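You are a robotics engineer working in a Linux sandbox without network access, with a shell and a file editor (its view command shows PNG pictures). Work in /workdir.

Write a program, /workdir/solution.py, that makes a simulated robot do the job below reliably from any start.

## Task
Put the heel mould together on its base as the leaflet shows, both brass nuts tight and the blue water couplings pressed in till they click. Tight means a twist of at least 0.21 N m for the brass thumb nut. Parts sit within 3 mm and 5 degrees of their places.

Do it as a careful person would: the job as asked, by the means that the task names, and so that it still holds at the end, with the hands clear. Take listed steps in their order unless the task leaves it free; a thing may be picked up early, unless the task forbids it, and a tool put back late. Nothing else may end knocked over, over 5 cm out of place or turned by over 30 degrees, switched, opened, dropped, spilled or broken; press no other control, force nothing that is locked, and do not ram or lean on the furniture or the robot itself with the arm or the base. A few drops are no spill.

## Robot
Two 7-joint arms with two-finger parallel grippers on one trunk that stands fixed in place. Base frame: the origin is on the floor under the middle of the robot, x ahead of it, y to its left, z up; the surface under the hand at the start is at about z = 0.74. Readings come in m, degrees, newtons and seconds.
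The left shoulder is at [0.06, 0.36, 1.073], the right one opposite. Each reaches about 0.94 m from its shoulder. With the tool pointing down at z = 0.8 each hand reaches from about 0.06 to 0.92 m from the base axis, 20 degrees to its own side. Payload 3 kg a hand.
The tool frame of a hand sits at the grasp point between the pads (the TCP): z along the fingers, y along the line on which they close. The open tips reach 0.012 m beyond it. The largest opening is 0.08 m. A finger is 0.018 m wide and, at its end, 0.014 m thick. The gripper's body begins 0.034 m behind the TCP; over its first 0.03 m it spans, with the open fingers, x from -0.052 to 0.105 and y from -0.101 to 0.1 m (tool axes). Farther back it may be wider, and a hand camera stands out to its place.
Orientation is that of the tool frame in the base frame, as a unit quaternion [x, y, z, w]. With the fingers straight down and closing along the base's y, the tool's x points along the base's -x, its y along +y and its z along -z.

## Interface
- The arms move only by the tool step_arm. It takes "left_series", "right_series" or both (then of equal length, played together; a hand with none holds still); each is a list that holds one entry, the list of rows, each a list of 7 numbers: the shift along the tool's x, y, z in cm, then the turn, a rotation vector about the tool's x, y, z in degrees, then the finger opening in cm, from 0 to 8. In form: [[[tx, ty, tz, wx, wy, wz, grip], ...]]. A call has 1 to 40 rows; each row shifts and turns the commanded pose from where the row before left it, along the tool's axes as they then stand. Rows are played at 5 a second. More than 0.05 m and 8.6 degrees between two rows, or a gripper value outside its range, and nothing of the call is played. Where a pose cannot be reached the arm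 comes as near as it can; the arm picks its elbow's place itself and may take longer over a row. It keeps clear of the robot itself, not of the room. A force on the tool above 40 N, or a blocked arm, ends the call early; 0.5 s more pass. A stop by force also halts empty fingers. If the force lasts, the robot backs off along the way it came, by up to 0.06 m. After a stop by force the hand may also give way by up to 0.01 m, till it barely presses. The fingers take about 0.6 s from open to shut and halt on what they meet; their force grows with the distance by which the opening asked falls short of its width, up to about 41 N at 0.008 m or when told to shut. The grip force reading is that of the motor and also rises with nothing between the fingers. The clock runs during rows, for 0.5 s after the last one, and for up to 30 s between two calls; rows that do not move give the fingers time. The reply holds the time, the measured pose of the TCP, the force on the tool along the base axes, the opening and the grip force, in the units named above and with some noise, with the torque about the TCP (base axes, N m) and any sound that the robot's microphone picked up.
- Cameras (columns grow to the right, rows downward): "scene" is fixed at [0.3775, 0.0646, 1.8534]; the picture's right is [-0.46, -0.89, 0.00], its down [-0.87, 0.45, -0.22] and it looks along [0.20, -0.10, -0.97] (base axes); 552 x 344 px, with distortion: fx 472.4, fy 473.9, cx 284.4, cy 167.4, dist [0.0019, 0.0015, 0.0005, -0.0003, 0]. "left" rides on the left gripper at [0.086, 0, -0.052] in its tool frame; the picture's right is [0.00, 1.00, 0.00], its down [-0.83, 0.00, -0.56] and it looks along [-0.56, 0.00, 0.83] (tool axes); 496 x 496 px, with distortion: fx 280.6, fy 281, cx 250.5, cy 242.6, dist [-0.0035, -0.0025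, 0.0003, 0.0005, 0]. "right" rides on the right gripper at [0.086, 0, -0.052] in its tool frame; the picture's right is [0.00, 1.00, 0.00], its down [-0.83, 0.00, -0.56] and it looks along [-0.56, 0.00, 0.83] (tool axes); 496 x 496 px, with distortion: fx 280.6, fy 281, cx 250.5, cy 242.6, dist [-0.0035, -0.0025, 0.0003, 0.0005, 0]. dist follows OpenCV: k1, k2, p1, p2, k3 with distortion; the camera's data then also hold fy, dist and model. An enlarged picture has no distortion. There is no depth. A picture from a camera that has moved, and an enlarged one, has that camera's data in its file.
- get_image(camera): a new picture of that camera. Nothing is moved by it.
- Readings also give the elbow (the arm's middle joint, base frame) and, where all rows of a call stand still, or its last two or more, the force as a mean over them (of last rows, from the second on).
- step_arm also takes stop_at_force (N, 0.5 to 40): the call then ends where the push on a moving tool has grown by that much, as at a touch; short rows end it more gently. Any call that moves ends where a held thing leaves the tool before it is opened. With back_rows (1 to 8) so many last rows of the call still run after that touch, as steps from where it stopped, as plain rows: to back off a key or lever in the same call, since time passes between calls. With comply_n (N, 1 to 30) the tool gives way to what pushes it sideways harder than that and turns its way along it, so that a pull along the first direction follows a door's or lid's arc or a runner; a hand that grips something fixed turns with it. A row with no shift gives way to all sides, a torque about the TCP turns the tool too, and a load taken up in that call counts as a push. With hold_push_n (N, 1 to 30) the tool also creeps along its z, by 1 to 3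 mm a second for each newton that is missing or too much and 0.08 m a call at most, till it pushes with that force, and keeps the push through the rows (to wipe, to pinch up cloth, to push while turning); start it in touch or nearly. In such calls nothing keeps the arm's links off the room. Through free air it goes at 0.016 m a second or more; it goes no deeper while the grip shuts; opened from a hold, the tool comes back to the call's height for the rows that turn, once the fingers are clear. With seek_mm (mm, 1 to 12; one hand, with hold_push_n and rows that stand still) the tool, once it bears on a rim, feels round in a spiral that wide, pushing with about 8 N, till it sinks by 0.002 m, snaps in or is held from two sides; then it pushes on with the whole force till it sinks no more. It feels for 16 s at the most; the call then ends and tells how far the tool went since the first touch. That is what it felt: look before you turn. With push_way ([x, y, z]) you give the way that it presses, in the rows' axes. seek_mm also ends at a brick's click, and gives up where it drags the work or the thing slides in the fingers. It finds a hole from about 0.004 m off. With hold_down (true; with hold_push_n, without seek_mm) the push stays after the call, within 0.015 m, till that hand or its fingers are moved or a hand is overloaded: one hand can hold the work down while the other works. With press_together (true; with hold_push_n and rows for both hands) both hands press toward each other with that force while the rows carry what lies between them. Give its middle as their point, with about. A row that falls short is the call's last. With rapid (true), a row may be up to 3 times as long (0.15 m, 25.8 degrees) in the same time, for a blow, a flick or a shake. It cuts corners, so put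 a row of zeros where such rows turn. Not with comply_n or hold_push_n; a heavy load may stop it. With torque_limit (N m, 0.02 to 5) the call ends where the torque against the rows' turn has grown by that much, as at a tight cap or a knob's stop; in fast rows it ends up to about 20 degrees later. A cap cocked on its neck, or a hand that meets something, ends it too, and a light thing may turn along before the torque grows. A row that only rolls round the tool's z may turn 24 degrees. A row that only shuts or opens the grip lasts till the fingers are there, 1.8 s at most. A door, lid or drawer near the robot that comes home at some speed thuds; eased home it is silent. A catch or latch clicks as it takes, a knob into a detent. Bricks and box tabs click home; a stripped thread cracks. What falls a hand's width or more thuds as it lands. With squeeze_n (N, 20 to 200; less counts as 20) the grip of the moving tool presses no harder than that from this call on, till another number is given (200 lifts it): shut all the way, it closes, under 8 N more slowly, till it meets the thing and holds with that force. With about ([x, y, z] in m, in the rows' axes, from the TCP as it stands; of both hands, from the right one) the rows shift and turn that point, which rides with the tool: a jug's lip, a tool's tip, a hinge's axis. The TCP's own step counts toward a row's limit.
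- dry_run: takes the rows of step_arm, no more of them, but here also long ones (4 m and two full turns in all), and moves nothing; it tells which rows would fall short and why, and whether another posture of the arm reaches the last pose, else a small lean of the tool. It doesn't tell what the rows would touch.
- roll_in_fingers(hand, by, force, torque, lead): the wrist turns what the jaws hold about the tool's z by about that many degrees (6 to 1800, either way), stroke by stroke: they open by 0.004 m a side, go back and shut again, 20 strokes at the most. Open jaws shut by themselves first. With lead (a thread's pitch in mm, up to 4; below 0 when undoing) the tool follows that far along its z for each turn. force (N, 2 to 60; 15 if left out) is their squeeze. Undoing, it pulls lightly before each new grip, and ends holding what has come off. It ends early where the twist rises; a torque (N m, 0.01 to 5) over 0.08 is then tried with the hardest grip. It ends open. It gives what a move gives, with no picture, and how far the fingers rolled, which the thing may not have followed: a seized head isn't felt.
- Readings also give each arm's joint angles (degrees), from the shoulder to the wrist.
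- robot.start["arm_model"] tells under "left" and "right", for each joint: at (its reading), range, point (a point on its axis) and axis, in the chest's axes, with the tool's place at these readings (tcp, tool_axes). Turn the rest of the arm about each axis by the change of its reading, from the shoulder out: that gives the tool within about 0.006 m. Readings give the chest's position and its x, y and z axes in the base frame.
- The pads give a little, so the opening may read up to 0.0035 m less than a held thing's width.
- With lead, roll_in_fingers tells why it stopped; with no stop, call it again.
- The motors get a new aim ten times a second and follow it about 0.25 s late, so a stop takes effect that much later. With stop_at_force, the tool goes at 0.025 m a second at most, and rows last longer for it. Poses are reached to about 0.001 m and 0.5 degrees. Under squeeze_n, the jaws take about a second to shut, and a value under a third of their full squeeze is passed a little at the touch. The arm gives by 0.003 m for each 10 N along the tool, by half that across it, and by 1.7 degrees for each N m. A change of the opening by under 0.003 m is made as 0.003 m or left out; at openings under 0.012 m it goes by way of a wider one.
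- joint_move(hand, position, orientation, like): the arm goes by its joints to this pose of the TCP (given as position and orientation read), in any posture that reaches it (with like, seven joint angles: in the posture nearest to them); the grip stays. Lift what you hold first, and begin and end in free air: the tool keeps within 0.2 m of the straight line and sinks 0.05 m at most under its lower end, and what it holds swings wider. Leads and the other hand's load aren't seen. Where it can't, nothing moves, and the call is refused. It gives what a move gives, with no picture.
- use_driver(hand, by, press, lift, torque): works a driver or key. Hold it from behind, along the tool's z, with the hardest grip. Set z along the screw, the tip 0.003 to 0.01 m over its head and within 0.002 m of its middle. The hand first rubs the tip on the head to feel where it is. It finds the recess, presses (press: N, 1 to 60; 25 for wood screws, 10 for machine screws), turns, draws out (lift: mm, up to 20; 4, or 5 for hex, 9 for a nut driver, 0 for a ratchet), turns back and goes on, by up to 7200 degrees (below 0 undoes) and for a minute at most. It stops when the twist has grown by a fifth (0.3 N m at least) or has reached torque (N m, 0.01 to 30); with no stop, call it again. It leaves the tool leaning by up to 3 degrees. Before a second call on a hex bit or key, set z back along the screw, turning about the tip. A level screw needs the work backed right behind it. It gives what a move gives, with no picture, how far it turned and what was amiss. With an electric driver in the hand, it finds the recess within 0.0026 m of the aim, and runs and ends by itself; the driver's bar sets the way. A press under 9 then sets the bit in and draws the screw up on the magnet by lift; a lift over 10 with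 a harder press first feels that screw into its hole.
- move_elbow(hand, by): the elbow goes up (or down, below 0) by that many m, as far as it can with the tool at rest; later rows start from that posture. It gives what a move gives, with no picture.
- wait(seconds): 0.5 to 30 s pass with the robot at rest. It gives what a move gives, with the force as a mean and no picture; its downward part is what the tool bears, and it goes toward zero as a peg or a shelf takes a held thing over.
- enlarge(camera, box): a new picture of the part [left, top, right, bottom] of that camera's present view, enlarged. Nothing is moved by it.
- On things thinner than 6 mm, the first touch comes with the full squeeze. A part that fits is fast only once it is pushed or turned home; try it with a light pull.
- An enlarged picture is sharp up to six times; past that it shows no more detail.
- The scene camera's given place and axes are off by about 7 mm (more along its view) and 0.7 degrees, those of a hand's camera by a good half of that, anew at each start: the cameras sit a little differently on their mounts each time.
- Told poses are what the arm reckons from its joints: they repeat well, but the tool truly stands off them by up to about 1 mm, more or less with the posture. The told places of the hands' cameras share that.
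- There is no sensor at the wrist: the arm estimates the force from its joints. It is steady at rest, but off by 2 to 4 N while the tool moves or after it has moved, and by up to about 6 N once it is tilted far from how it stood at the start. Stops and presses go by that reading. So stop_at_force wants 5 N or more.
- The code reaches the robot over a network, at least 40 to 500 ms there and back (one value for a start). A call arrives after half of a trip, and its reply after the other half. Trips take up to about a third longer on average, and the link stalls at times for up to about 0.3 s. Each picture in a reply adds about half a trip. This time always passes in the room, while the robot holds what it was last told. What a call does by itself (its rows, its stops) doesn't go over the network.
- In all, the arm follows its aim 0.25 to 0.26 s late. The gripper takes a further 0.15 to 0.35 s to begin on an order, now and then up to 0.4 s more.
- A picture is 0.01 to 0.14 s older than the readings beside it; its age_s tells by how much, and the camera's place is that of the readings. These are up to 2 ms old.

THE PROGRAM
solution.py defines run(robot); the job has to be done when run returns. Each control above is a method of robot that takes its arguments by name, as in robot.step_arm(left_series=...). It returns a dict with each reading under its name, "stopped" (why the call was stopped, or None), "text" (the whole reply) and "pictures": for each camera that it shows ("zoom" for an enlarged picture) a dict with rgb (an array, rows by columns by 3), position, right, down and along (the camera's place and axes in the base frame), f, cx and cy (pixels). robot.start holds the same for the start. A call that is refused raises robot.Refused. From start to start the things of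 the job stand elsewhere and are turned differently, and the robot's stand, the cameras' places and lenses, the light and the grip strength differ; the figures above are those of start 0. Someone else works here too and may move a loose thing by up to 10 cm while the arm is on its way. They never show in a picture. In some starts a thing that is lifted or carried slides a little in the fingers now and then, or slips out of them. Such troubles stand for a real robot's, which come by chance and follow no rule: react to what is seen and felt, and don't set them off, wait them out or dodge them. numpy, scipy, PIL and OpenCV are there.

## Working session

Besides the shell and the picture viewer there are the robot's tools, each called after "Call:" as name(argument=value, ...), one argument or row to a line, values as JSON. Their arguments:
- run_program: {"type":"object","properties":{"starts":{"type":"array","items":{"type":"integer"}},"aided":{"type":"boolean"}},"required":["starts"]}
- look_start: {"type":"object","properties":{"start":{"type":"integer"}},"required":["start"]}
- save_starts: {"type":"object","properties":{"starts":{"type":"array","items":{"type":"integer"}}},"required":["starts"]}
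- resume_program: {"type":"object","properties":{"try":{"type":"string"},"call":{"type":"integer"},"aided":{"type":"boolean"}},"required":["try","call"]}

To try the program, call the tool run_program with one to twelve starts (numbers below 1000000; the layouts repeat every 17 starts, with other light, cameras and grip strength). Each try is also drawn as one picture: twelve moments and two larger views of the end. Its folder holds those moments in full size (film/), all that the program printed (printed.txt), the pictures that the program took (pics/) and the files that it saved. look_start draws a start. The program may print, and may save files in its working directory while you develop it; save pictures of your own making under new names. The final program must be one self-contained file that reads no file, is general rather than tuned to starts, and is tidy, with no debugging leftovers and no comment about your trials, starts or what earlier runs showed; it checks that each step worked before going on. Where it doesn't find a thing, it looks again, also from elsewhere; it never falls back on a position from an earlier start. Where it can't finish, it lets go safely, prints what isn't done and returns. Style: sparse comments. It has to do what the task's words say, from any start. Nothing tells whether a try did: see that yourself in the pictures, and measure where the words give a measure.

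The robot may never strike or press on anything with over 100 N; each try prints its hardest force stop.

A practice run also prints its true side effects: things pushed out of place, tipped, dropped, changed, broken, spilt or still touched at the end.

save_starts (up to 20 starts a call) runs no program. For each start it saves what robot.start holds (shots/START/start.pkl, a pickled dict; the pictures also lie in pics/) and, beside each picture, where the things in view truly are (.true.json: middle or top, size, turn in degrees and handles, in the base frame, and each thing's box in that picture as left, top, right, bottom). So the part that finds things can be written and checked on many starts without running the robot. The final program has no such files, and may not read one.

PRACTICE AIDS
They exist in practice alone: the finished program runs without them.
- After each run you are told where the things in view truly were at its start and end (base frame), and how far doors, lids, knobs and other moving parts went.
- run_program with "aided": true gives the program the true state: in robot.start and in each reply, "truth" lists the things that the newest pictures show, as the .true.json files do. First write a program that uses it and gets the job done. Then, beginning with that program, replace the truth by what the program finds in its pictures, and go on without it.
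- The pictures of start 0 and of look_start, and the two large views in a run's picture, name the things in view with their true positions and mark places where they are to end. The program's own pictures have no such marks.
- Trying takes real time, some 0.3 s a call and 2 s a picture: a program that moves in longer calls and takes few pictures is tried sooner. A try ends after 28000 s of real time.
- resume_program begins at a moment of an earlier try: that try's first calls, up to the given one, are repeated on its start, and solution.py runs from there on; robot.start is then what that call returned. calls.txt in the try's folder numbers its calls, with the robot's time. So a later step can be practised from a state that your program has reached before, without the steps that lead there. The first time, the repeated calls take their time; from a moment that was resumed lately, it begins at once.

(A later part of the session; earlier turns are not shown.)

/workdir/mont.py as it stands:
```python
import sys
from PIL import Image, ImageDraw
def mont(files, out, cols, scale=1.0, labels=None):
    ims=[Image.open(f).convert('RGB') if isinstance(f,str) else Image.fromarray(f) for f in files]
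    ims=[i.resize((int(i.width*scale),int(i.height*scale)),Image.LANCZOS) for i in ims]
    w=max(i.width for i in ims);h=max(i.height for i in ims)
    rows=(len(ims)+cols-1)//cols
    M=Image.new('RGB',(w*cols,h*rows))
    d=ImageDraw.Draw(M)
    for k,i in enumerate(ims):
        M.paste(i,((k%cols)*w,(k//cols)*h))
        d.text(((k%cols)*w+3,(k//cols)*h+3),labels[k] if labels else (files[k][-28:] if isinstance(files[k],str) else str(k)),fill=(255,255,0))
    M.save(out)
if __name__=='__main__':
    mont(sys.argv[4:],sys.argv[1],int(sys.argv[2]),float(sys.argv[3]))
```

View /workdir/v/a.png

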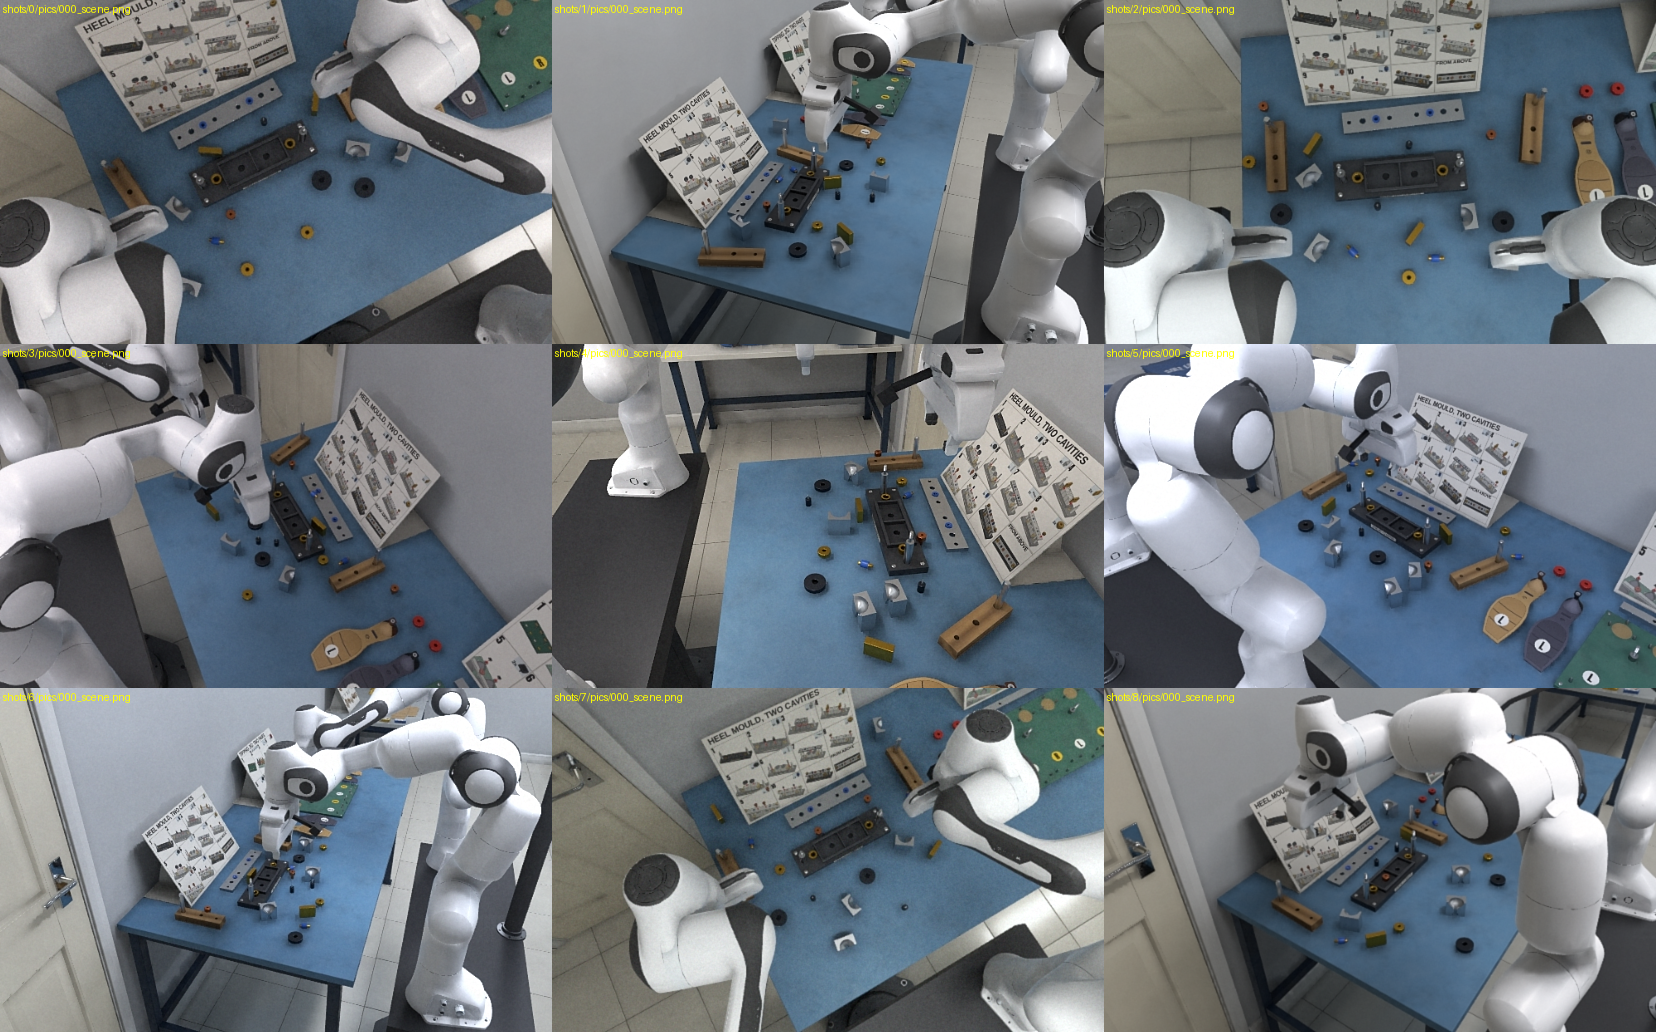

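View /workdir/v/b.png

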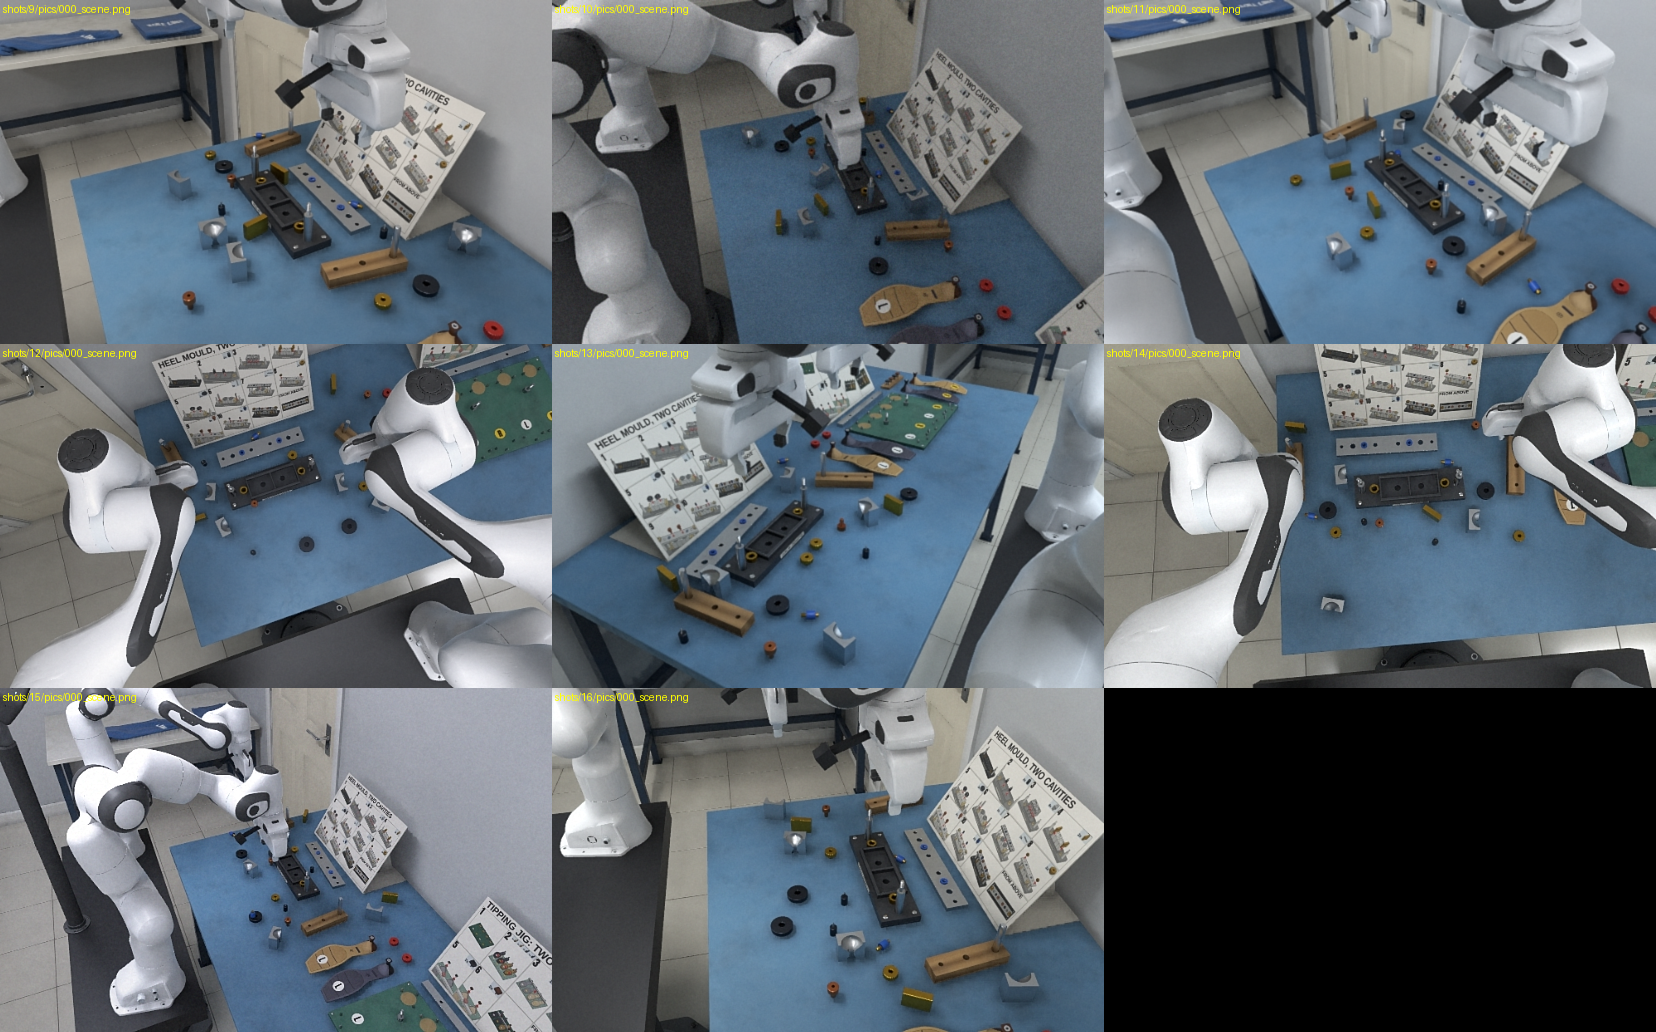

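```bash
cd /workdir; python3 -c "
import json,pickle
for s in range(17):
    d=json.load(open(f'shots/{s}/pics/000_scene.true.json'))
    st=pickle.load(open(f'shots/{s}/start.pkl','rb'))
    print('==',s,st['left_position'],st['right_position'],st['chest position'])
    for t in sorted(d['things'],key=lambda t:t['name']):
        print('  ',t['name'][:14],t['centre'],t['size'] if s<2 else '',t['yaw'],t['tilt'] or '',end=';')
    print()
"
```

```text
== 0 [0.5269, 0.2822, 1.0898] [0.6144, -0.2214, 1.0689] [0.0001, 0.0, 1.0729]
   brass locking  [0.701, 0.085, 0.761] [0.014, 0.054, 0.042] 149.0 ;   brass locking  [0.701, -0.193, 0.761] [0.014, 0.054, 0.042] 58.0 ;   brass thumb nu [0.418, 0.125, 0.749] [0.03, 0.03, 0.019] -39.0 ;   cavity block [0.442, 0.255, 0.766] [0.029, 0.054, 0.052] -45.0 ;   cavity block [0.607, 0.206, 0.766] [0.029, 0.054, 0.052] 114.0 ;   cavity block [0.55, -0.225, 0.766] [0.029, 0.054, 0.052] -36.0 ;   cavity block [0.499, -0.319, 0.766] [0.029, 0.054, 0.052] -139.0 ;   copper sprue b [0.545, 0.106, 0.756] [0.022, 0.022, 0.033] 67.0 ;   copper sprue b [0.803, -0.337, 0.756] [0.022, 0.022, 0.033] 126.0 ;   core pin [0.53, 0.297, 0.758] [0.016, 0.016, 0.036] -72.0 ;   core pin [0.717, -0.062, 0.758] [0.016, 0.016, 0.036] -55.0 ;   guide pillar [0.762, 0.305, 0.792] [0.014, 0.014, 0.096] -80.0 ;   guide pillar [0.765, -0.275, 0.792] [0.014, 0.014, 0.096] -90.0 ;   mould cover pl [0.778, 0.011, 0.748] [0.286, 0.052, 0.016] -87.0 ;   seat core [0.526, -0.121, 0.748] [0.048, 0.048, 0.016] -84.0 ;   seat core [0.465, -0.203, 0.748] [0.048, 0.048, 0.016] 34.0 ;
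== 1 [0.5197, 0.2954, 1.0953] [0.5452, -0.1976, 1.0936] [0.0002, 0.0001, 1.0731]
   brass locking  [0.501, 0.233, 0.761] [0.014, 0.054, 0.042] -124.0 ;   brass locking  [0.608, 0.019, 0.761] [0.014, 0.054, 0.042] 119.0 ;   brass thumb nu [0.585, 0.218, 0.749] [0.03, 0.03, 0.019] 100.0 ;   cavity block [0.49, 0.31, 0.766] [0.029, 0.054, 0.052] -134.0 ;   cavity block [0.775, 0.304, 0.766] [0.029, 0.054, 0.052] 63.0 ;   cavity block [0.47, -0.025, 0.766] [0.029, 0.054, 0.052] 83.0 ;   cavity block [0.903, -0.255, 0.766] [0.029, 0.054, 0.052] 97.0 ;   copper sprue b [0.751, 0.193, 0.756] [0.022, 0.022, 0.033] -45.0 ;   copper sprue b [0.563, -0.247, 0.756] [0.022, 0.022, 0.033] 158.0 ;   core pin [0.575, 0.067, 0.758] [0.016, 0.016, 0.036] -100.0 ;   core pin [0.473, 0.046, 0.758] [0.016, 0.016, 0.036] 115.0 ;   guide pillar [0.807, 0.418, 0.792] [0.014, 0.014, 0.096] -74.0 ;   guide pillar [0.825, -0.116, 0.792] [0.014, 0.014, 0.096] -103.0 ;   mould cover pl [0.826, 0.1, 0.748] [0.286, 0.052, 0.016] -90.0 ;   seat core [0.602, 0.321, 0.748] [0.048, 0.048, 0.016] -170.0 ;   seat core [0.601, -0.102, 0.748] [0.048, 0.048, 0.016] -89.0 ;
== 2 [0.5623, 0.3771, 1.1015] [0.5244, -0.1053, 1.0475] [0.0, 0.0001, 1.0731]
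   brass locking  [0.821, 0.298, 0.761]  54.0 ;   brass locking  [0.599, 0.085, 0.761]  48.0 ;   brass thumb nu [0.797, 0.448, 0.749]  -170.0 ;   cavity block [0.586, 0.297, 0.766]  51.0 ;   cavity block [0.743, 0.307, 0.766]  34.0 ;   cavity block [0.522, -0.098, 0.766]  168.0 ;   cavity block [0.624, -0.035, 0.766]  -88.0 ;   copper sprue b [0.925, 0.409, 0.756]  84.0 ;   copper sprue b [0.809, -0.112, 0.756]  -163.0 ;   core pin [0.669, 0.162, 0.758]  47.0 ;   core pin [0.806, 0.078, 0.758]  137.0 ;   guide pillar [0.865, 0.385, 0.792]  -90.0 ;   guide pillar [0.878, -0.225, 0.792]  -103.0 ;   mould cover pl [0.878, 0.085, 0.748]  -88.0 ;   seat core [0.67, 0.379, 0.748]  97.0 ;   seat core [0.61, -0.114, 0.748]  -93.0 ;
== 3 [0.4869, 0.2524, 1.0314] [0.4922, -0.1486, 1.095] [0.0, -0.0001, 1.0728]
   brass locking  [0.47, 0.126, 0.761]  15.0 ;   brass locking  [0.749, -0.065, 0.761]  14.0 ;   brass thumb nu [0.462, -0.189, 0.749]  135.0 ;   cavity block [0.425, 0.291, 0.766]  -131.0 ;   cavity block [0.573, 0.119, 0.766]  -79.0 ;   cavity block [0.478, -0.019, 0.766]  -145.0 ;   cavity block [0.58, -0.195, 0.766]  133.0 ;   copper sprue b [0.789, 0.21, 0.756]  166.0 ;   copper sprue b [0.841, -0.348, 0.756]  107.0 ;   core pin [0.561, -0.031, 0.758]  -137.0 ;   core pin [0.608, -0.06, 0.758]  156.0 ;   guide pillar [0.876, 0.312, 0.792]  -69.0 ;   guide pillar [0.835, -0.255, 0.792]  -87.0 ;   mould cover pl [0.815, 0.008, 0.748]  -93.0 ;   seat core [0.579, 0.037, 0.748]  137.0 ;   seat core [0.547, -0.096, 0.748]  167.0 ;
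== 4 [0.4922, 0.2621, 1.1006] [0.6844, -0.1258, 1.1181] [0.0, 0.0, 1.0731]
   brass locking  [0.606, 0.116, 0.761]  -2.0 ;   brass locking  [0.577, -0.28, 0.761]  -117.0 ;   brass thumb nu [0.752, 0.237, 0.749]  -7.0 ;   cavity block [0.618, 0.277, 0.766]  40.0 ;   cavity block [0.548, 0.067, 0.766]  -98.0 ;   cavity block [0.632, -0.173, 0.766]  6.0 ;   cavity block [0.564, -0.197, 0.766]  10.0 ;   copper sprue b [0.71, 0.375, 0.756]  59.0 ;   copper sprue b [0.738, -0.006, 0.756]  -17.0 ;   core pin [0.699, -0.142, 0.758]  -66.0 ;   core pin [0.479, 0.18, 0.758]  -57.0 ;   guide pillar [0.815, 0.335, 0.792]  -90.0 ;   guide pillar [0.831, -0.218, 0.792]  -61.0 ;   mould cover pl [0.826, 0.102, 0.748]  -93.0 ;   seat core [0.524, 0.25, 0.748]  -88.0 ;   seat core [0.474, -0.102, 0.748]  55.0 ;
== 5 [0.6227, 0.2229, 1.0747] [0.4795, -0.2328, 1.0842] [0.0, 0.0001, 1.0731]
   brass locking  [0.556, 0.059, 0.761]  -78.0 ;   brass locking  [0.702, -0.291, 0.761]  157.0 ;   brass thumb nu [0.79, 0.11, 0.749]  -74.0 ;   cavity block [0.487, -0.03, 0.766]  -82.0 ;   cavity block [0.419, -0.117, 0.766]  109.0 ;   cavity block [0.425, -0.335, 0.766]  -27.0 ;   cavity block [0.506, -0.339, 0.766]  -45.0 ;   copper sprue b [0.856, 0.133, 0.756]  -9.0 ;   copper sprue b [0.564, -0.338, 0.756]  90.0 ;   core pin [0.547, -0.096, 0.758]  161.0 ;   core pin [0.678, 0.097, 0.758]  -26.0 ;   guide pillar [0.695, 0.169, 0.792]  -90.0 ;   guide pillar [0.705, -0.467, 0.792]  -110.0 ;   mould cover pl [0.772, -0.115, 0.748]  -87.0 ;   seat core [0.454, 0.049, 0.748]  -152.0 ;   seat core [0.504, -0.206, 0.748]  -34.0 ;
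== 6 [0.5142, 0.2925, 1.102] [0.6148, -0.2502, 1.0492] [-0.0002, 0.0001, 1.073]
   brass locking  [0.483, 0.133, 0.761]  115.0 ;   brass locking  [0.74, -0.003, 0.761]  175.0 ;   brass thumb nu [0.459, 0.059, 0.749]  -43.0 ;   cavity block [0.524, -0.078, 0.766]  -81.0 ;   cavity block [0.606, 0.18, 0.766]  -57.0 ;   cavity block [0.61, -0.278, 0.766]  -99.0 ;   cavity block [0.724, -0.178, 0.766]  105.0 ;   copper sprue b [0.801, 0.24, 0.762]  -103.0 5;   copper sprue b [0.6, -0.065, 0.756]  31.0 ;   core pin [0.575, 0.019, 0.758]  -110.0 ;   core pin [0.512, -0.032, 0.758]  4.0 ;   guide pillar [0.875, 0.269, 0.792]  -89.0 ;   guide pillar [0.815, -0.291, 0.792]  -101.0 ;   mould cover pl [0.8, -0.053, 0.748]  -91.0 ;   seat core [0.486, 0.258, 0.748]  -97.0 ;   seat core [0.614, -0.192, 0.748]  121.0 ;
== 7 [0.5368, 0.1946, 1.1057] [0.5336, -0.339, 1.0549] [-0.0001, -0.0001, 1.073]
   brass locking  [0.891, 0.145, 0.761]  94.0 ;   brass locking  [0.475, -0.375, 0.761]  27.0 ;   brass thumb nu [0.646, 0.057, 0.749]  -128.0 ;   cavity block [0.449, -0.073, 0.766]  99.0 ;   cavity block [0.368, -0.008, 0.766]  -8.0 ;   cavity block [0.536, -0.303, 0.766]  145.0 ;   cavity block [0.907, -0.435, 0.766]  73.0 ;   copper sprue b [0.694, -0.098, 0.756]  60.0 ;   copper sprue b [0.712, -0.281, 0.756]  -78.0 ;   core pin [0.523, 0.012, 0.758]  -83.0 ;   core pin [0.371, -0.208, 0.758]  -80.0 ;   guide pillar [0.753, 0.182, 0.792]  -90.0 ;   guide pillar [0.81, -0.443, 0.792]  -91.0 ;   mould cover pl [0.773, -0.176, 0.748]  -89.0 ;   seat core [0.522, 0.124, 0.748]  -99.0 ;   seat core [0.504, -0.161, 0.748]  16.0 ;
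== 8 [0.6285, 0.2232, 1.0997] [0.5493, -0.2855, 1.0879] [0.0001, -0.0001, 1.0727]
   brass locking  [0.516, 0.204, 0.761]  140.0 ;   brass locking  [0.71, -0.253, 0.761]  78.0 ;   brass thumb nu [0.494, 0.127, 0.749]  -131.0 ;   cavity block [0.399, -0.023, 0.766]  -62.0 ;   cavity block [0.612, 0.188, 0.766]  110.0 ;   cavity block [0.453, -0.155, 0.766]  -54.0 ;   cavity block [0.854, -0.36, 0.766]  -100.0 ;   copper sprue b [0.633, -0.011, 0.762]  -88.0 ;   copper sprue b [0.755, -0.395, 0.756]  17.0 ;   core pin [0.715, -0.076, 0.758]  78.0 ;   core pin [0.703, -0.178, 0.758]  -59.0 ;   guide pillar [0.831, 0.235, 0.792]  -93.0 ;   guide pillar [0.732, -0.316, 0.792]  -95.0 ;   mould cover pl [0.776, -0.067, 0.748]  -88.0 ;   seat core [0.316, 0.083, 0.748]  -2.0 ;   seat core [0.353, -0.213, 0.748]  -114.0 ;
== 9 [0.6112, 0.1923, 1.1075] [0.621, -0.2857, 1.0789] [0.0, 0.0001, 1.0728]
   brass locking  [0.694, 0.07, 0.761]  -166.0 ;   brass locking  [0.555, -0.092, 0.761]  101.0 ;   brass thumb nu [0.577, 0.252, 0.749]  118.0 ;   cavity block [0.456, 0.13, 0.766]  -163.0 ;   cavity block [0.478, -0.173, 0.766]  168.0 ;   cavity block [0.467, -0.074, 0.766]  82.0 ;   cavity block [0.916, -0.327, 0.766]  40.0 ;   copper sprue b [0.577, 0.098, 0.756]  -157.0 ;   copper sprue b [0.37, -0.217, 0.756]  -71.0 ;   core pin [0.793, -0.223, 0.758]  -67.0 ;   core pin [0.517, 0.01, 0.758]  -37.0 ;   guide pillar [0.815, 0.234, 0.792]  -83.0 ;   guide pillar [0.755, -0.298, 0.792]  -100.0 ;   mould cover pl [0.76, -0.045, 0.748]  -90.0 ;   seat core [0.589, 0.182, 0.748]  88.0 ;   seat core [0.771, -0.377, 0.748]  125.0 ;
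== 10 [0.5792, 0.173, 1.0576] [0.5102, -0.2462, 1.0399] [0.0001, -0.0001, 1.073]
   brass locking  [0.504, -0.145, 0.761]  -166.0 ;   brass locking  [0.381, -0.17, 0.761]  166.0 ;   brass thumb nu [0.793, 0.296, 0.749]  50.0 ;   cavity block [0.532, -0.04, 0.766]  -66.0 ;   cavity block [0.379, 0.2, 0.766]  43.0 ;   cavity block [0.446, -0.197, 0.766]  -176.0 ;   cavity block [0.756, -0.215, 0.766]  -84.0 ;   copper sprue b [0.54, 0.07, 0.756]  -89.0 ;   copper sprue b [0.766, -0.38, 0.756]  -12.0 ;   core pin [0.608, -0.301, 0.758]  5.0 ;   core pin [0.698, 0.036, 0.758]  3.0 ;   guide pillar [0.772, 0.196, 0.792]  -107.0 ;   guide pillar [0.777, -0.316, 0.792]  -104.0 ;   mould cover pl [0.759, -0.021, 0.748]  -91.0 ;   seat core [0.463, 0.144, 0.748]  64.0 ;   seat core [0.581, -0.373, 0.748]  -97.0 ;
== 11 [0.6298, 0.1574, 1.0604] [0.544, -0.3902, 1.1284] [0.0002, -0.0002, 1.0731]
   brass locking  [0.518, 0.101, 0.761]  80.0 ;   brass locking  [0.52, -0.058, 0.761]  -12.0 ;   brass thumb nu [0.411, 0.137, 0.749]  79.0 ;   cavity block [0.741, 0.164, 0.766]  141.0 ;   cavity block [0.553, 0.2, 0.766]  -90.0 ;   cavity block [0.386, -0.144, 0.766]  2.0 ;   cavity block [0.715, -0.244, 0.766]  -9.0 ;   copper sprue b [0.495, 0.011, 0.756]  -158.0 ;   copper sprue b [0.521, -0.274, 0.756]  65.0 ;   core pin [0.703, -0.079, 0.758]  112.0 ;   core pin [0.515, -0.374, 0.758]  -63.0 ;   guide pillar [0.698, 0.274, 0.792]  -82.0 ;   guide pillar [0.724, -0.322, 0.792]  -86.0 ;   mould cover pl [0.768, -0.049, 0.748]  -87.0 ;   seat core [0.832, 0.251, 0.748]  94.0 ;   seat core [0.601, -0.249, 0.748]  -160.0 ;
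== 12 [0.5979, 0.2189, 1.1033] [0.5413, -0.281, 1.0805] [0.0001, 0.0001, 1.0729]
   brass locking  [0.595, 0.214, 0.761]  -179.0 ;   brass locking  [0.884, -0.341, 0.761]  -108.0 ;   brass thumb nu [0.698, -0.133, 0.749]  100.0 ;   cavity block [0.541, 0.144, 0.766]  99.0 ;   cavity block [0.658, 0.148, 0.766]  -110.0 ;   cavity block [0.452, -0.336, 0.766]  136.0 ;   cavity block [0.555, -0.244, 0.766]  85.0 ;   copper sprue b [0.583, 0.032, 0.756]  123.0 ;   copper sprue b [0.813, -0.435, 0.756]  163.0 ;   core pin [0.766, 0.146, 0.758]  -90.0 ;   core pin [0.442, 0.084, 0.758]  16.0 ;   guide pillar [0.843, 0.238, 0.792]  -81.0 ;   guide pillar [0.716, -0.317, 0.792]  -61.0 ;   mould cover pl [0.76, -0.045, 0.748]  -90.0 ;   seat core [0.411, -0.081, 0.748]  58.0 ;   seat core [0.422, -0.226, 0.748]  -24.0 ;
== 13 [0.4852, 0.2622, 1.1249] [0.5635, -0.152, 1.0958] [-0.0, 0.0, 1.073]
   brass locking  [0.752, 0.287, 0.761]  -102.0 ;   brass locking  [0.44, -0.196, 0.761]  73.0 ;   brass thumb nu [0.542, 0.028, 0.749]  -116.0 ;   cavity block [0.655, 0.247, 0.766]  -92.0 ;   cavity block [0.354, 0.262, 0.766]  74.0 ;   cavity block [0.481, -0.129, 0.766]  -124.0 ;   cavity block [0.742, -0.159, 0.766]  -162.0 ;   copper sprue b [0.458, 0.331, 0.756]  45.0 ;   copper sprue b [0.522, -0.064, 0.756]  122.0 180;   core pin [0.623, 0.38, 0.758]  86.0 ;   core pin [0.424, 0.001, 0.758]  162.0 ;   guide pillar [0.675, 0.306, 0.792]  -87.0 ;   guide pillar [0.668, -0.228, 0.792]  -64.0 ;   mould cover pl [0.739, 0.106, 0.748]  -84.0 ;   seat core [0.513, 0.228, 0.748]  28.0 ;   seat core [0.427, -0.28, 0.748]  -73.0 ;
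== 14 [0.5717, 0.3741, 1.075] [0.6434, -0.1785, 1.0478] [-0.0001, 0.0, 1.0729]
   brass locking  [0.837, 0.359, 0.761]  -12.0 ;   brass locking  [0.554, 0.002, 0.761]  -40.0 ;   brass thumb nu [0.527, 0.264, 0.749]  -15.0 ;   cavity block [0.338, 0.277, 0.766]  -14.0 ;   cavity block [0.676, 0.238, 0.766]  92.0 ;   cavity block [0.523, -0.104, 0.766]  83.0 ;   cavity block [0.829, -0.28, 0.766]  119.0 ;   copper sprue b [0.539, 0.144, 0.756]  -86.0 ;   copper sprue b [0.797, -0.148, 0.756]  -163.0 ;   core pin [0.55, 0.186, 0.758]  61.0 ;   core pin [0.478, 0.001, 0.758]  -161.0 ;   guide pillar [0.768, 0.367, 0.792]  -90.0 ;   guide pillar [0.732, -0.255, 0.792]  -99.0 ;   mould cover pl [0.768, 0.106, 0.748]  -92.0 ;   seat core [0.591, 0.282, 0.748]  -110.0 ;   seat core [0.607, -0.153, 0.748]  81.0 ;
== 15 [0.5465, 0.2555, 1.0439] [0.4784, -0.2135, 1.0308] [0.0001, -0.0001, 1.0731]
   brass locking  [0.836, 0.272, 0.761]  -37.0 ;   brass locking  [0.896, -0.328, 0.761]  55.0 ;   brass thumb nu [0.697, 0.077, 0.749]  90.0 ;   cavity block [0.484, 0.018, 0.766]  24.0 ;   cavity block [0.683, 0.152, 0.766]  137.0 ;   cavity block [0.44, -0.348, 0.766]  141.0 ;   cavity block [0.8, -0.375, 0.766]  -133.0 ;   copper sprue b [0.576, 0.035, 0.756]  -70.0 ;   copper sprue b [0.509, -0.292, 0.756]  105.0 ;   core pin [0.709, -0.065, 0.758]  108.0 ;   core pin [0.531, -0.22, 0.758]  -43.0 ;   guide pillar [0.743, 0.262, 0.792]  -80.0 ;   guide pillar [0.687, -0.331, 0.792]  -85.0 ;   mould cover pl [0.773, -0.045, 0.748]  -93.0 ;   seat core [0.487, 0.139, 0.748]  -76.0 ;   seat core [0.417, -0.218, 0.748]  140.0 ;
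== 16 [0.4799, 0.2752, 1.0597] [0.6067, -0.1406, 1.1285] [-0.0, 0.0001, 1.073]
   brass locking  [0.525, 0.274, 0.761]  72.0 ;   brass locking  [0.651, -0.289, 0.761]  -118.0 ;   brass thumb nu [0.581, 0.158, 0.749]  -114.0 ;   cavity block [0.464, 0.355, 0.766]  -110.0 ;   cavity block [0.498, 0.197, 0.766]  75.0 ;   cavity block [0.559, -0.148, 0.766]  88.0 ;   cavity block [0.843, -0.306, 0.766]  -102.0 ;   copper sprue b [0.603, 0.326, 0.756]  154.0 ;   copper sprue b [0.505, -0.236, 0.756]  38.0 ;   core pin [0.578, -0.009, 0.758]  -102.0 ;   core pin [0.536, -0.089, 0.758]  119.0 ;   guide pillar [0.863, 0.346, 0.792]  -82.0 ;   guide pillar [0.841, -0.215, 0.792]  -85.0 ;   mould cover pl [0.819, 0.064, 0.748]  -89.0 ;   seat core [0.478, 0.033, 0.748]  -170.0 ;   seat core [0.431, -0.054, 0.748]  -2.0 ;
```

```bash
cd /workdir; cat > lib0.py <<'E'
import numpy as np, pickle, json
from scipy.spatial.transform import Rotation as Rot, Slerp
from PIL import Image

def down(yaw=0.0, pitch=0.0):
    "fingers down, turned by yaw about the base z"
    return Rot.from_euler('z', yaw, degrees=True) * Rot.from_euler('y', pitch, degrees=True) * Rot.from_quat([0, 1, 0, 0])

class Arm:
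    def __init__(s, robot, side):
        s.robot, s.side = robot, side
        s.p = np.array(robot.start[side + '_position']); s.R = Rot.from_quat(robot.start[side + '_orientation'])
        s.g = robot.start[side + '_gripper_width']
        s.last = robot.start
    def rows(s, p, R, g=None, step=0.04, ang=8.0, n=None):
        p = np.array(p, float); g = s.g if g is None else g
        d = np.linalg.norm(p - s.p); a = np.degrees((s.R.inv() * R).magnitude())
        n = n or max(1, int(np.ceil(max(d / step, a / ang))))
        sl = Slerp([0, 1], Rot.concatenate([s.R, R])); p0 = s.p.copy(); out = []
        for i in range(1, n + 1):
            q = p0 + (p - p0) * i / n; Q = sl(i / n)
            out.append([*(s.R.inv().apply(q - s.p) * 100), *np.degrees((s.R.inv() * Q).as_rotvec()), min(8.0, g * 100)])
            s.p, s.R = q, Q
        s.g = g
        return [[float(v) for v in r] for r in out]
    def play(s, rows, **k):
        for i in range(0, len(rows), 40):
            r = s.robot.step_arm(**{s.side + '_series': [rows[i:i + 40]]}, **k)
            s.last = r
            if r['stopped']: break
        return r
    def sync(s, r=None):
        r = r or s.last
        s.p = np.array(r[s.side + '_position']); s.R = Rot.from_quat(r[s.side + '_orientation'])
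    def go(s, p, R=None, g=None, step=0.04, n=None, **k):
        return s.play(s.rows(p, s.R if R is None else R, g, step, n=n), **k)
E
cat > mk.sh <<'E'
#!/bin/bash
cat "$@" > /workdir/solution.py
E
chmod +x mk.sh
cat > e1.py <<'E'

def run(robot):
    print(json.dumps(robot.start.get('truth'),indent=0)[:100])
    for t in robot.start.get('truth',[]): print(t)
    L=Arm(robot,'left'); R=Arm(robot,'right')
    R.go([0.5,-0.45,1.1])
    r=L.go([0.70,0.02,1.10],down(0,-25))
    print(r['text']); print(r.keys(), r['pictures'].keys())
    r=robot.get_image(camera='left'); print(r['text'])
    for b in ([60,60,250,250],[250,60,440,250],[60,220,250,410],[250,220,440,410]):
        r=robot.enlarge(camera='left',box=b); print(r['text'], {k:(v if k!='rgb' else v.shape) for k,v in r['pictures']['zoom'].items()})
E
./mk.sh lib0.py e1.py
```

```text
(no output)
```

Call:
run_program(
  starts=[0],
  aided=true,
)

```text
start 0: the program ran to its end; ended at 6 s after 7 calls; force stops 0; side effects: none; picture: runs/003_start0/film.png
truly, at the start (base frame, m): mould cover plate middle [0.778, 0.011, 0.748], turned -87.0 degrees; core pin middle [0.53, 0.297, 0.758], turned -72.0 degrees; cavity block middle [0.442, 0.255, 0.766], turned -45.0 degrees; cavity block middle [0.607, 0.206, 0.766], turned 114.0 degrees; brass locking block middle [0.701, 0.085, 0.761], turned 149.0 degrees; seat core middle [0.526, -0.121, 0.748], turned -84.0 degrees; guide pillar middle [0.762, 0.305, 0.792], turned -80.0 degrees; copper sprue bush middle [0.545, 0.106, 0.756], turned 67.0 degrees; core pin middle [0.717, -0.062, 0.758], turned -55.0 degrees; cavity block middle [0.55, -0.225, 0.766], turned -36.0 degrees; cavity block middle [0.499, -0.319, 0.766], turned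 -139.0 degrees; brass locking block middle [0.701, -0.193, 0.761], turned 58.0 degrees; seat core middle [0.465, -0.203, 0.748], turned 34.0 degrees; guide pillar middle [0.765, -0.275, 0.792], turned -90.0 degrees; copper sprue bush middle [0.803, -0.337, 0.756], turned 126.0 degrees; brass thumb nut middle [0.418, 0.125, 0.749], turned -39.0 degrees
truly, at the end (base frame, m): mould cover plate middle [0.778, 0.011, 0.748], turned -87.0 degrees; core pin middle [0.53, 0.297, 0.758], turned -72.0 degrees; cavity block middle [0.607, 0.206, 0.766], turned 114.0 degrees; brass locking block middle [0.701, 0.085, 0.761], turned 149.0 degrees; seat core middle [0.526, -0.121, 0.748], turned -84.0 degrees; guide pillar middle [0.762, 0.305, 0.792], turned -80.0 degrees; copper sprue bush middle [0.545, 0.106, 0.756], turned 67.0 degrees; core pin middle [0.717, -0.062, 0.758], turned -55.0 degrees; cavity block middle [0.55, -0.225, 0.766], turned -36.0 degrees; cavity block middle [0.499, -0.319, 0.766], turned -139.0 degrees; brass locking block middle [0.701, -0.193, 0.761], turned 58.0 degrees; seat core middle [0.465, -0.203, 0.748], turned 34.0 degrees; guide pillar middle [0.765, -0.275, 0.792], turned -90.0 degrees; copper sprue bush middle [0.803, -0.337, 0.756], turned 126.0 degrees; water coupling middle [0.508, 0.162, 0.748], turned 54.0 degrees; brass thumb nut middle [0.432, -0.034, 0.749], turned -68.0 degrees
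.0, 'tilt': 0, 'foot_top_z': [0.74, 0.759]}
clock: 4.4
left_position: [0.6998, 0.0199, 1.1009]
left_orientation: [-0.002, 0.977, 0.0, 0.214]
left_ft_force: [0.1, -0.1, -1.1]
left_moment: [0.23, -0.05, 0.0]
left_gripper_width: 0.08
left_gripper_force: 0.1
left_joint angles: [17.1, 20.4, 15.0, 94.1, -24.0, 46.8, 44.0]
left_elbow: [0.2299, 0.2849, 1.342]
right_position: [0.499, -0.4501, 1.0998]
right_orientation: [0.0, 1.0, 0.0, 0.0]
right_ft_force: [0.7, -0.5, 0.5]
right_moment: [0.2, 0.08, 0.06]
right_gripper_width: 0.08
right_gripper_force: 0.0
right_joint angles: [-2.1, -18.6, -8.7, 134.1, -3.1, 64.4, -9.1]
right_elbow: [0.0361, -0.372, 1.399]
left joints allow a turn about the tool's z of: [270.0, -80.0]
chest position: [-0.0001, 0.0002, 1.0729]
chest axes: [[1.0, -0.0001, 0.0002], [0.0001, 1.0, -0.0002], [-0.0002, 0.0002, 1.0]]
dict_keys(['stopped', 'text', 'clock', 'left_position', 'left_orientation', 'left_ft_force', 'left_moment', 'left_gripper_width', 'left_gripper_force', 'left_joint angles', 'left_elbow', 'right_position', 'right_orientation', 'right_ft_force', 'right_moment', 'right_gripper_width', 'right_gripper_force', 'right_joint angles', 'right_elbow', "left joints allow a turn about the tool's z of", 'chest position', 'chest axes', 'truth', 'pictures']) dict_keys([])
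taken
2.59 times; it has an f, cx and cy of its own {'position': array([0.5997, 0.0195, 1.111 ]), 'right': array([-0.003 ,  1.    , -0.0023]), 'down': array([0.5141, 0.0036, 0.8578]), 'along': array([ 0.8578,  0.0014, -0.5141]), 'f': 727.7, 'cx': 497.2, 'cy': 476.3, 'age_s': 0.101, 'rgb': (496, 496, 3)}
2.60 times; it has an f, cx and cy of its own {'position': array([0.5997, 0.0198, 1.1111]), 'right': array([-0.0031,  1.    , -0.0025]), 'down': array([0.514 , 0.0038, 0.8578]), 'along': array([ 0.8578,  0.0014, -0.514 ]), 'f': 729.2, 'cx': 1.4, 'cy': 476.4, 'age_s': 0.089, 'rgb': (496, 496, 3)}
2.60 times; it has an f, cx and cy of its own {'position': array([0.5997, 0.0198, 1.1112]), 'right': array([-0.0031,  1.    , -0.0025]), 'down': array([0.514 , 0.0038, 0.8578]), 'along': array([ 0.8578,  0.0014, -0.514 ]), 'f': 728.6, 'cx': 497.2, 'cy': 59.4, 'age_s': 0.083, 'rgb': (496, 496, 3)}
2.60 times; it has an f, cx and cy of its own {'position': array([0.5997, 0.0197, 1.1113]), 'right': array([-0.0031,  1.    , -0.0025]), 'down': array([0.514 , 0.0038, 0.8579]), 'along': array([ 0.8579,  0.0014, -0.514 ]), 'f': 730.2, 'cx': 1.4, 'cy': 59.2, 'age_s': 0.091, 'rgb': (496, 496, 3)}
```

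```bash
cd /workdir; ls -R runs/003_start0; cat runs/003_start0/printed.txt | head -30;  cat runs/003_start0/calls.txt; python3 - <<'E'
from PIL import Image
import glob
from mont import mont
import numpy as np
fs=sorted(glob.glob('runs/003_start0/pics/*zoom.png'))
print(fs)
ims=[np.array(Image.open(f).convert('RGB'))[::-1,::-1].copy() for f in fs][::-1]
mont(ims,'v/a.png',2,1.3)
E
```

```text
runs/003_start0:
calls.txt
film
film.png
pics
printed.txt
solution.py

runs/003_start0/film:
00_0s.png
01_0s.png
02_0s.png
03_5s.png
04_5s.png
05_5s.png
06_5s.png
07_5s.png
08_5s.png
09_6s.png
10_6s.png
11_6s.png

runs/003_start0/pics:
000_left.json
000_left.png
000_right.json
000_right.png
000_scene.json
000_scene.png
003_left.json
003_left.png
004_zoom.json
004_zoom.png
005_zoom.json
005_zoom.png
007_zoom.json
007_zoom.png
008_zoom.json
008_zoom.png
[
{
"name": "mould cover plate",
"centre": [
0.778,
0.011,
0.748
],
"size": [
0.286,
0.052,
0.016
],
{'name': 'mould cover plate', 'centre': [0.778, 0.011, 0.748], 'size': [0.286, 0.052, 0.016], 'yaw': -87.0, 'tilt': 0, 'foot_top_z': [0.74, 0.756]}
{'name': 'core pin', 'centre': [0.53, 0.297, 0.758], 'size': [0.016, 0.016, 0.036], 'yaw': -72.0, 'tilt': 0, 'foot_top_z': [0.74, 0.776]}
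{'name': 'cavity block', 'centre': [0.442, 0.255, 0.766], 'size': [0.029, 0.054, 0.052], 'yaw': -45.0, 'tilt': 0, 'foot_top_z': [0.74, 0.792]}
{'name': 'cavity block', 'centre': [0.607, 0.206, 0.766], 'size': [0.029, 0.054, 0.052], 'yaw': 114.0, 'tilt': 0, 'foot_top_z': [0.74, 0.792]}
{'name': 'brass locking block', 'centre': [0.701, 0.085, 0.761], 'size': [0.014, 0.054, 0.042], 'yaw': 149.0, 'tilt': 0, 'foot_top_z': [0.74, 0.782]}
{'name': 'seat core', 'centre': [0.526, -0.121, 0.748], 'size': [0.048, 0.048, 0.016], 'yaw': -84.0, 'tilt': 0, 'foot_top_z': [0.74, 0.757]}
{'name': 'guide pillar', 'centre': [0.762, 0.305, 0.792], 'size': [0.014, 0.014, 0.096], 'yaw': -80.0, 'tilt': 0, 'foot_top_z': [0.744, 0.84]}
{'name': 'copper sprue bush', 'centre': [0.545, 0.106, 0.756], 'size': [0.022, 0.022, 0.033], 'yaw': 67.0, 'tilt': 0, 'foot_top_z': [0.74, 0.773]}
{'name': 'core pin', 'centre': [0.717, -0.062, 0.758], 'size': [0.016, 0.016, 0.036], 'yaw': -55.0, 'tilt': 0, 'foot_top_z': [0.74, 0.776]}
{'name': 'cavity block', 'centre': [0.55, -0.225, 0.766], 'size': [0.029, 0.054, 0.052], 'yaw': -36.0, 'tilt': 0, 'foot_top_z': [0.74, 0.792]}
{'name': 'cavity block', 'centre': [0.499, -0.319, 0.766], 'size': [0.029, 0.054, 0.052], 'yaw': -139.0, 'tilt': 0, 'foot_top_z': [0.74, 0.792]}
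{'name': 'brass locking block', 'centre': [0.701, -0.193, 0.761], 'size': [0.014, 0.054, 0.042], 'yaw': 58.0, 'tilt': 0, 'foot_top_z': [0.74, 0.782]}
{'name': 'seat core', 'centre': [0.465, -0.203, 0.748], 'size': [0.048, 0.048, 0.016], 'yaw': 34.0, 'tilt': 0, 'foot_top_z': [0.74, 0.757]}
{'name': 'guide pillar', 'centre': [0.765, -0.275, 0.792], 'size': [0.014, 0.014, 0.096], 'yaw': -90.0, 'tilt': 0, 'foot_top_z': [0.744, 0.84]}
{'name': 'copper sprue bush', 'centre': [0.803, -0.337, 0.756], 'size': [0.022, 0.022, 0.033], 'yaw': 126.0, 'tilt': 0, 'foot_top_z': [0.74, 0.773]}
{'name': 'brass thumb nut', 'centre': [0.418, 0.125, 0.749], 'size': [0.03, 0.03, 0.019], 'yaw': -39.0, 'tilt': 0, 'foot_top_z': [0.74, 0.759]}
clock: 4.4
1 2.0 s step_arm
2 4.4 s step_arm
3 4.6 s get_image
4 4.9 s enlarge
5 5.2 s enlarge
6 5.6 s enlarge
7 5.9 s enlarge
['runs/003_start0/pics/004_zoom.png', 'runs/003_start0/pics/005_zoom.png', 'runs/003_start0/pics/007_zoom.png', 'runs/003_start0/pics/008_zoom.png']
```

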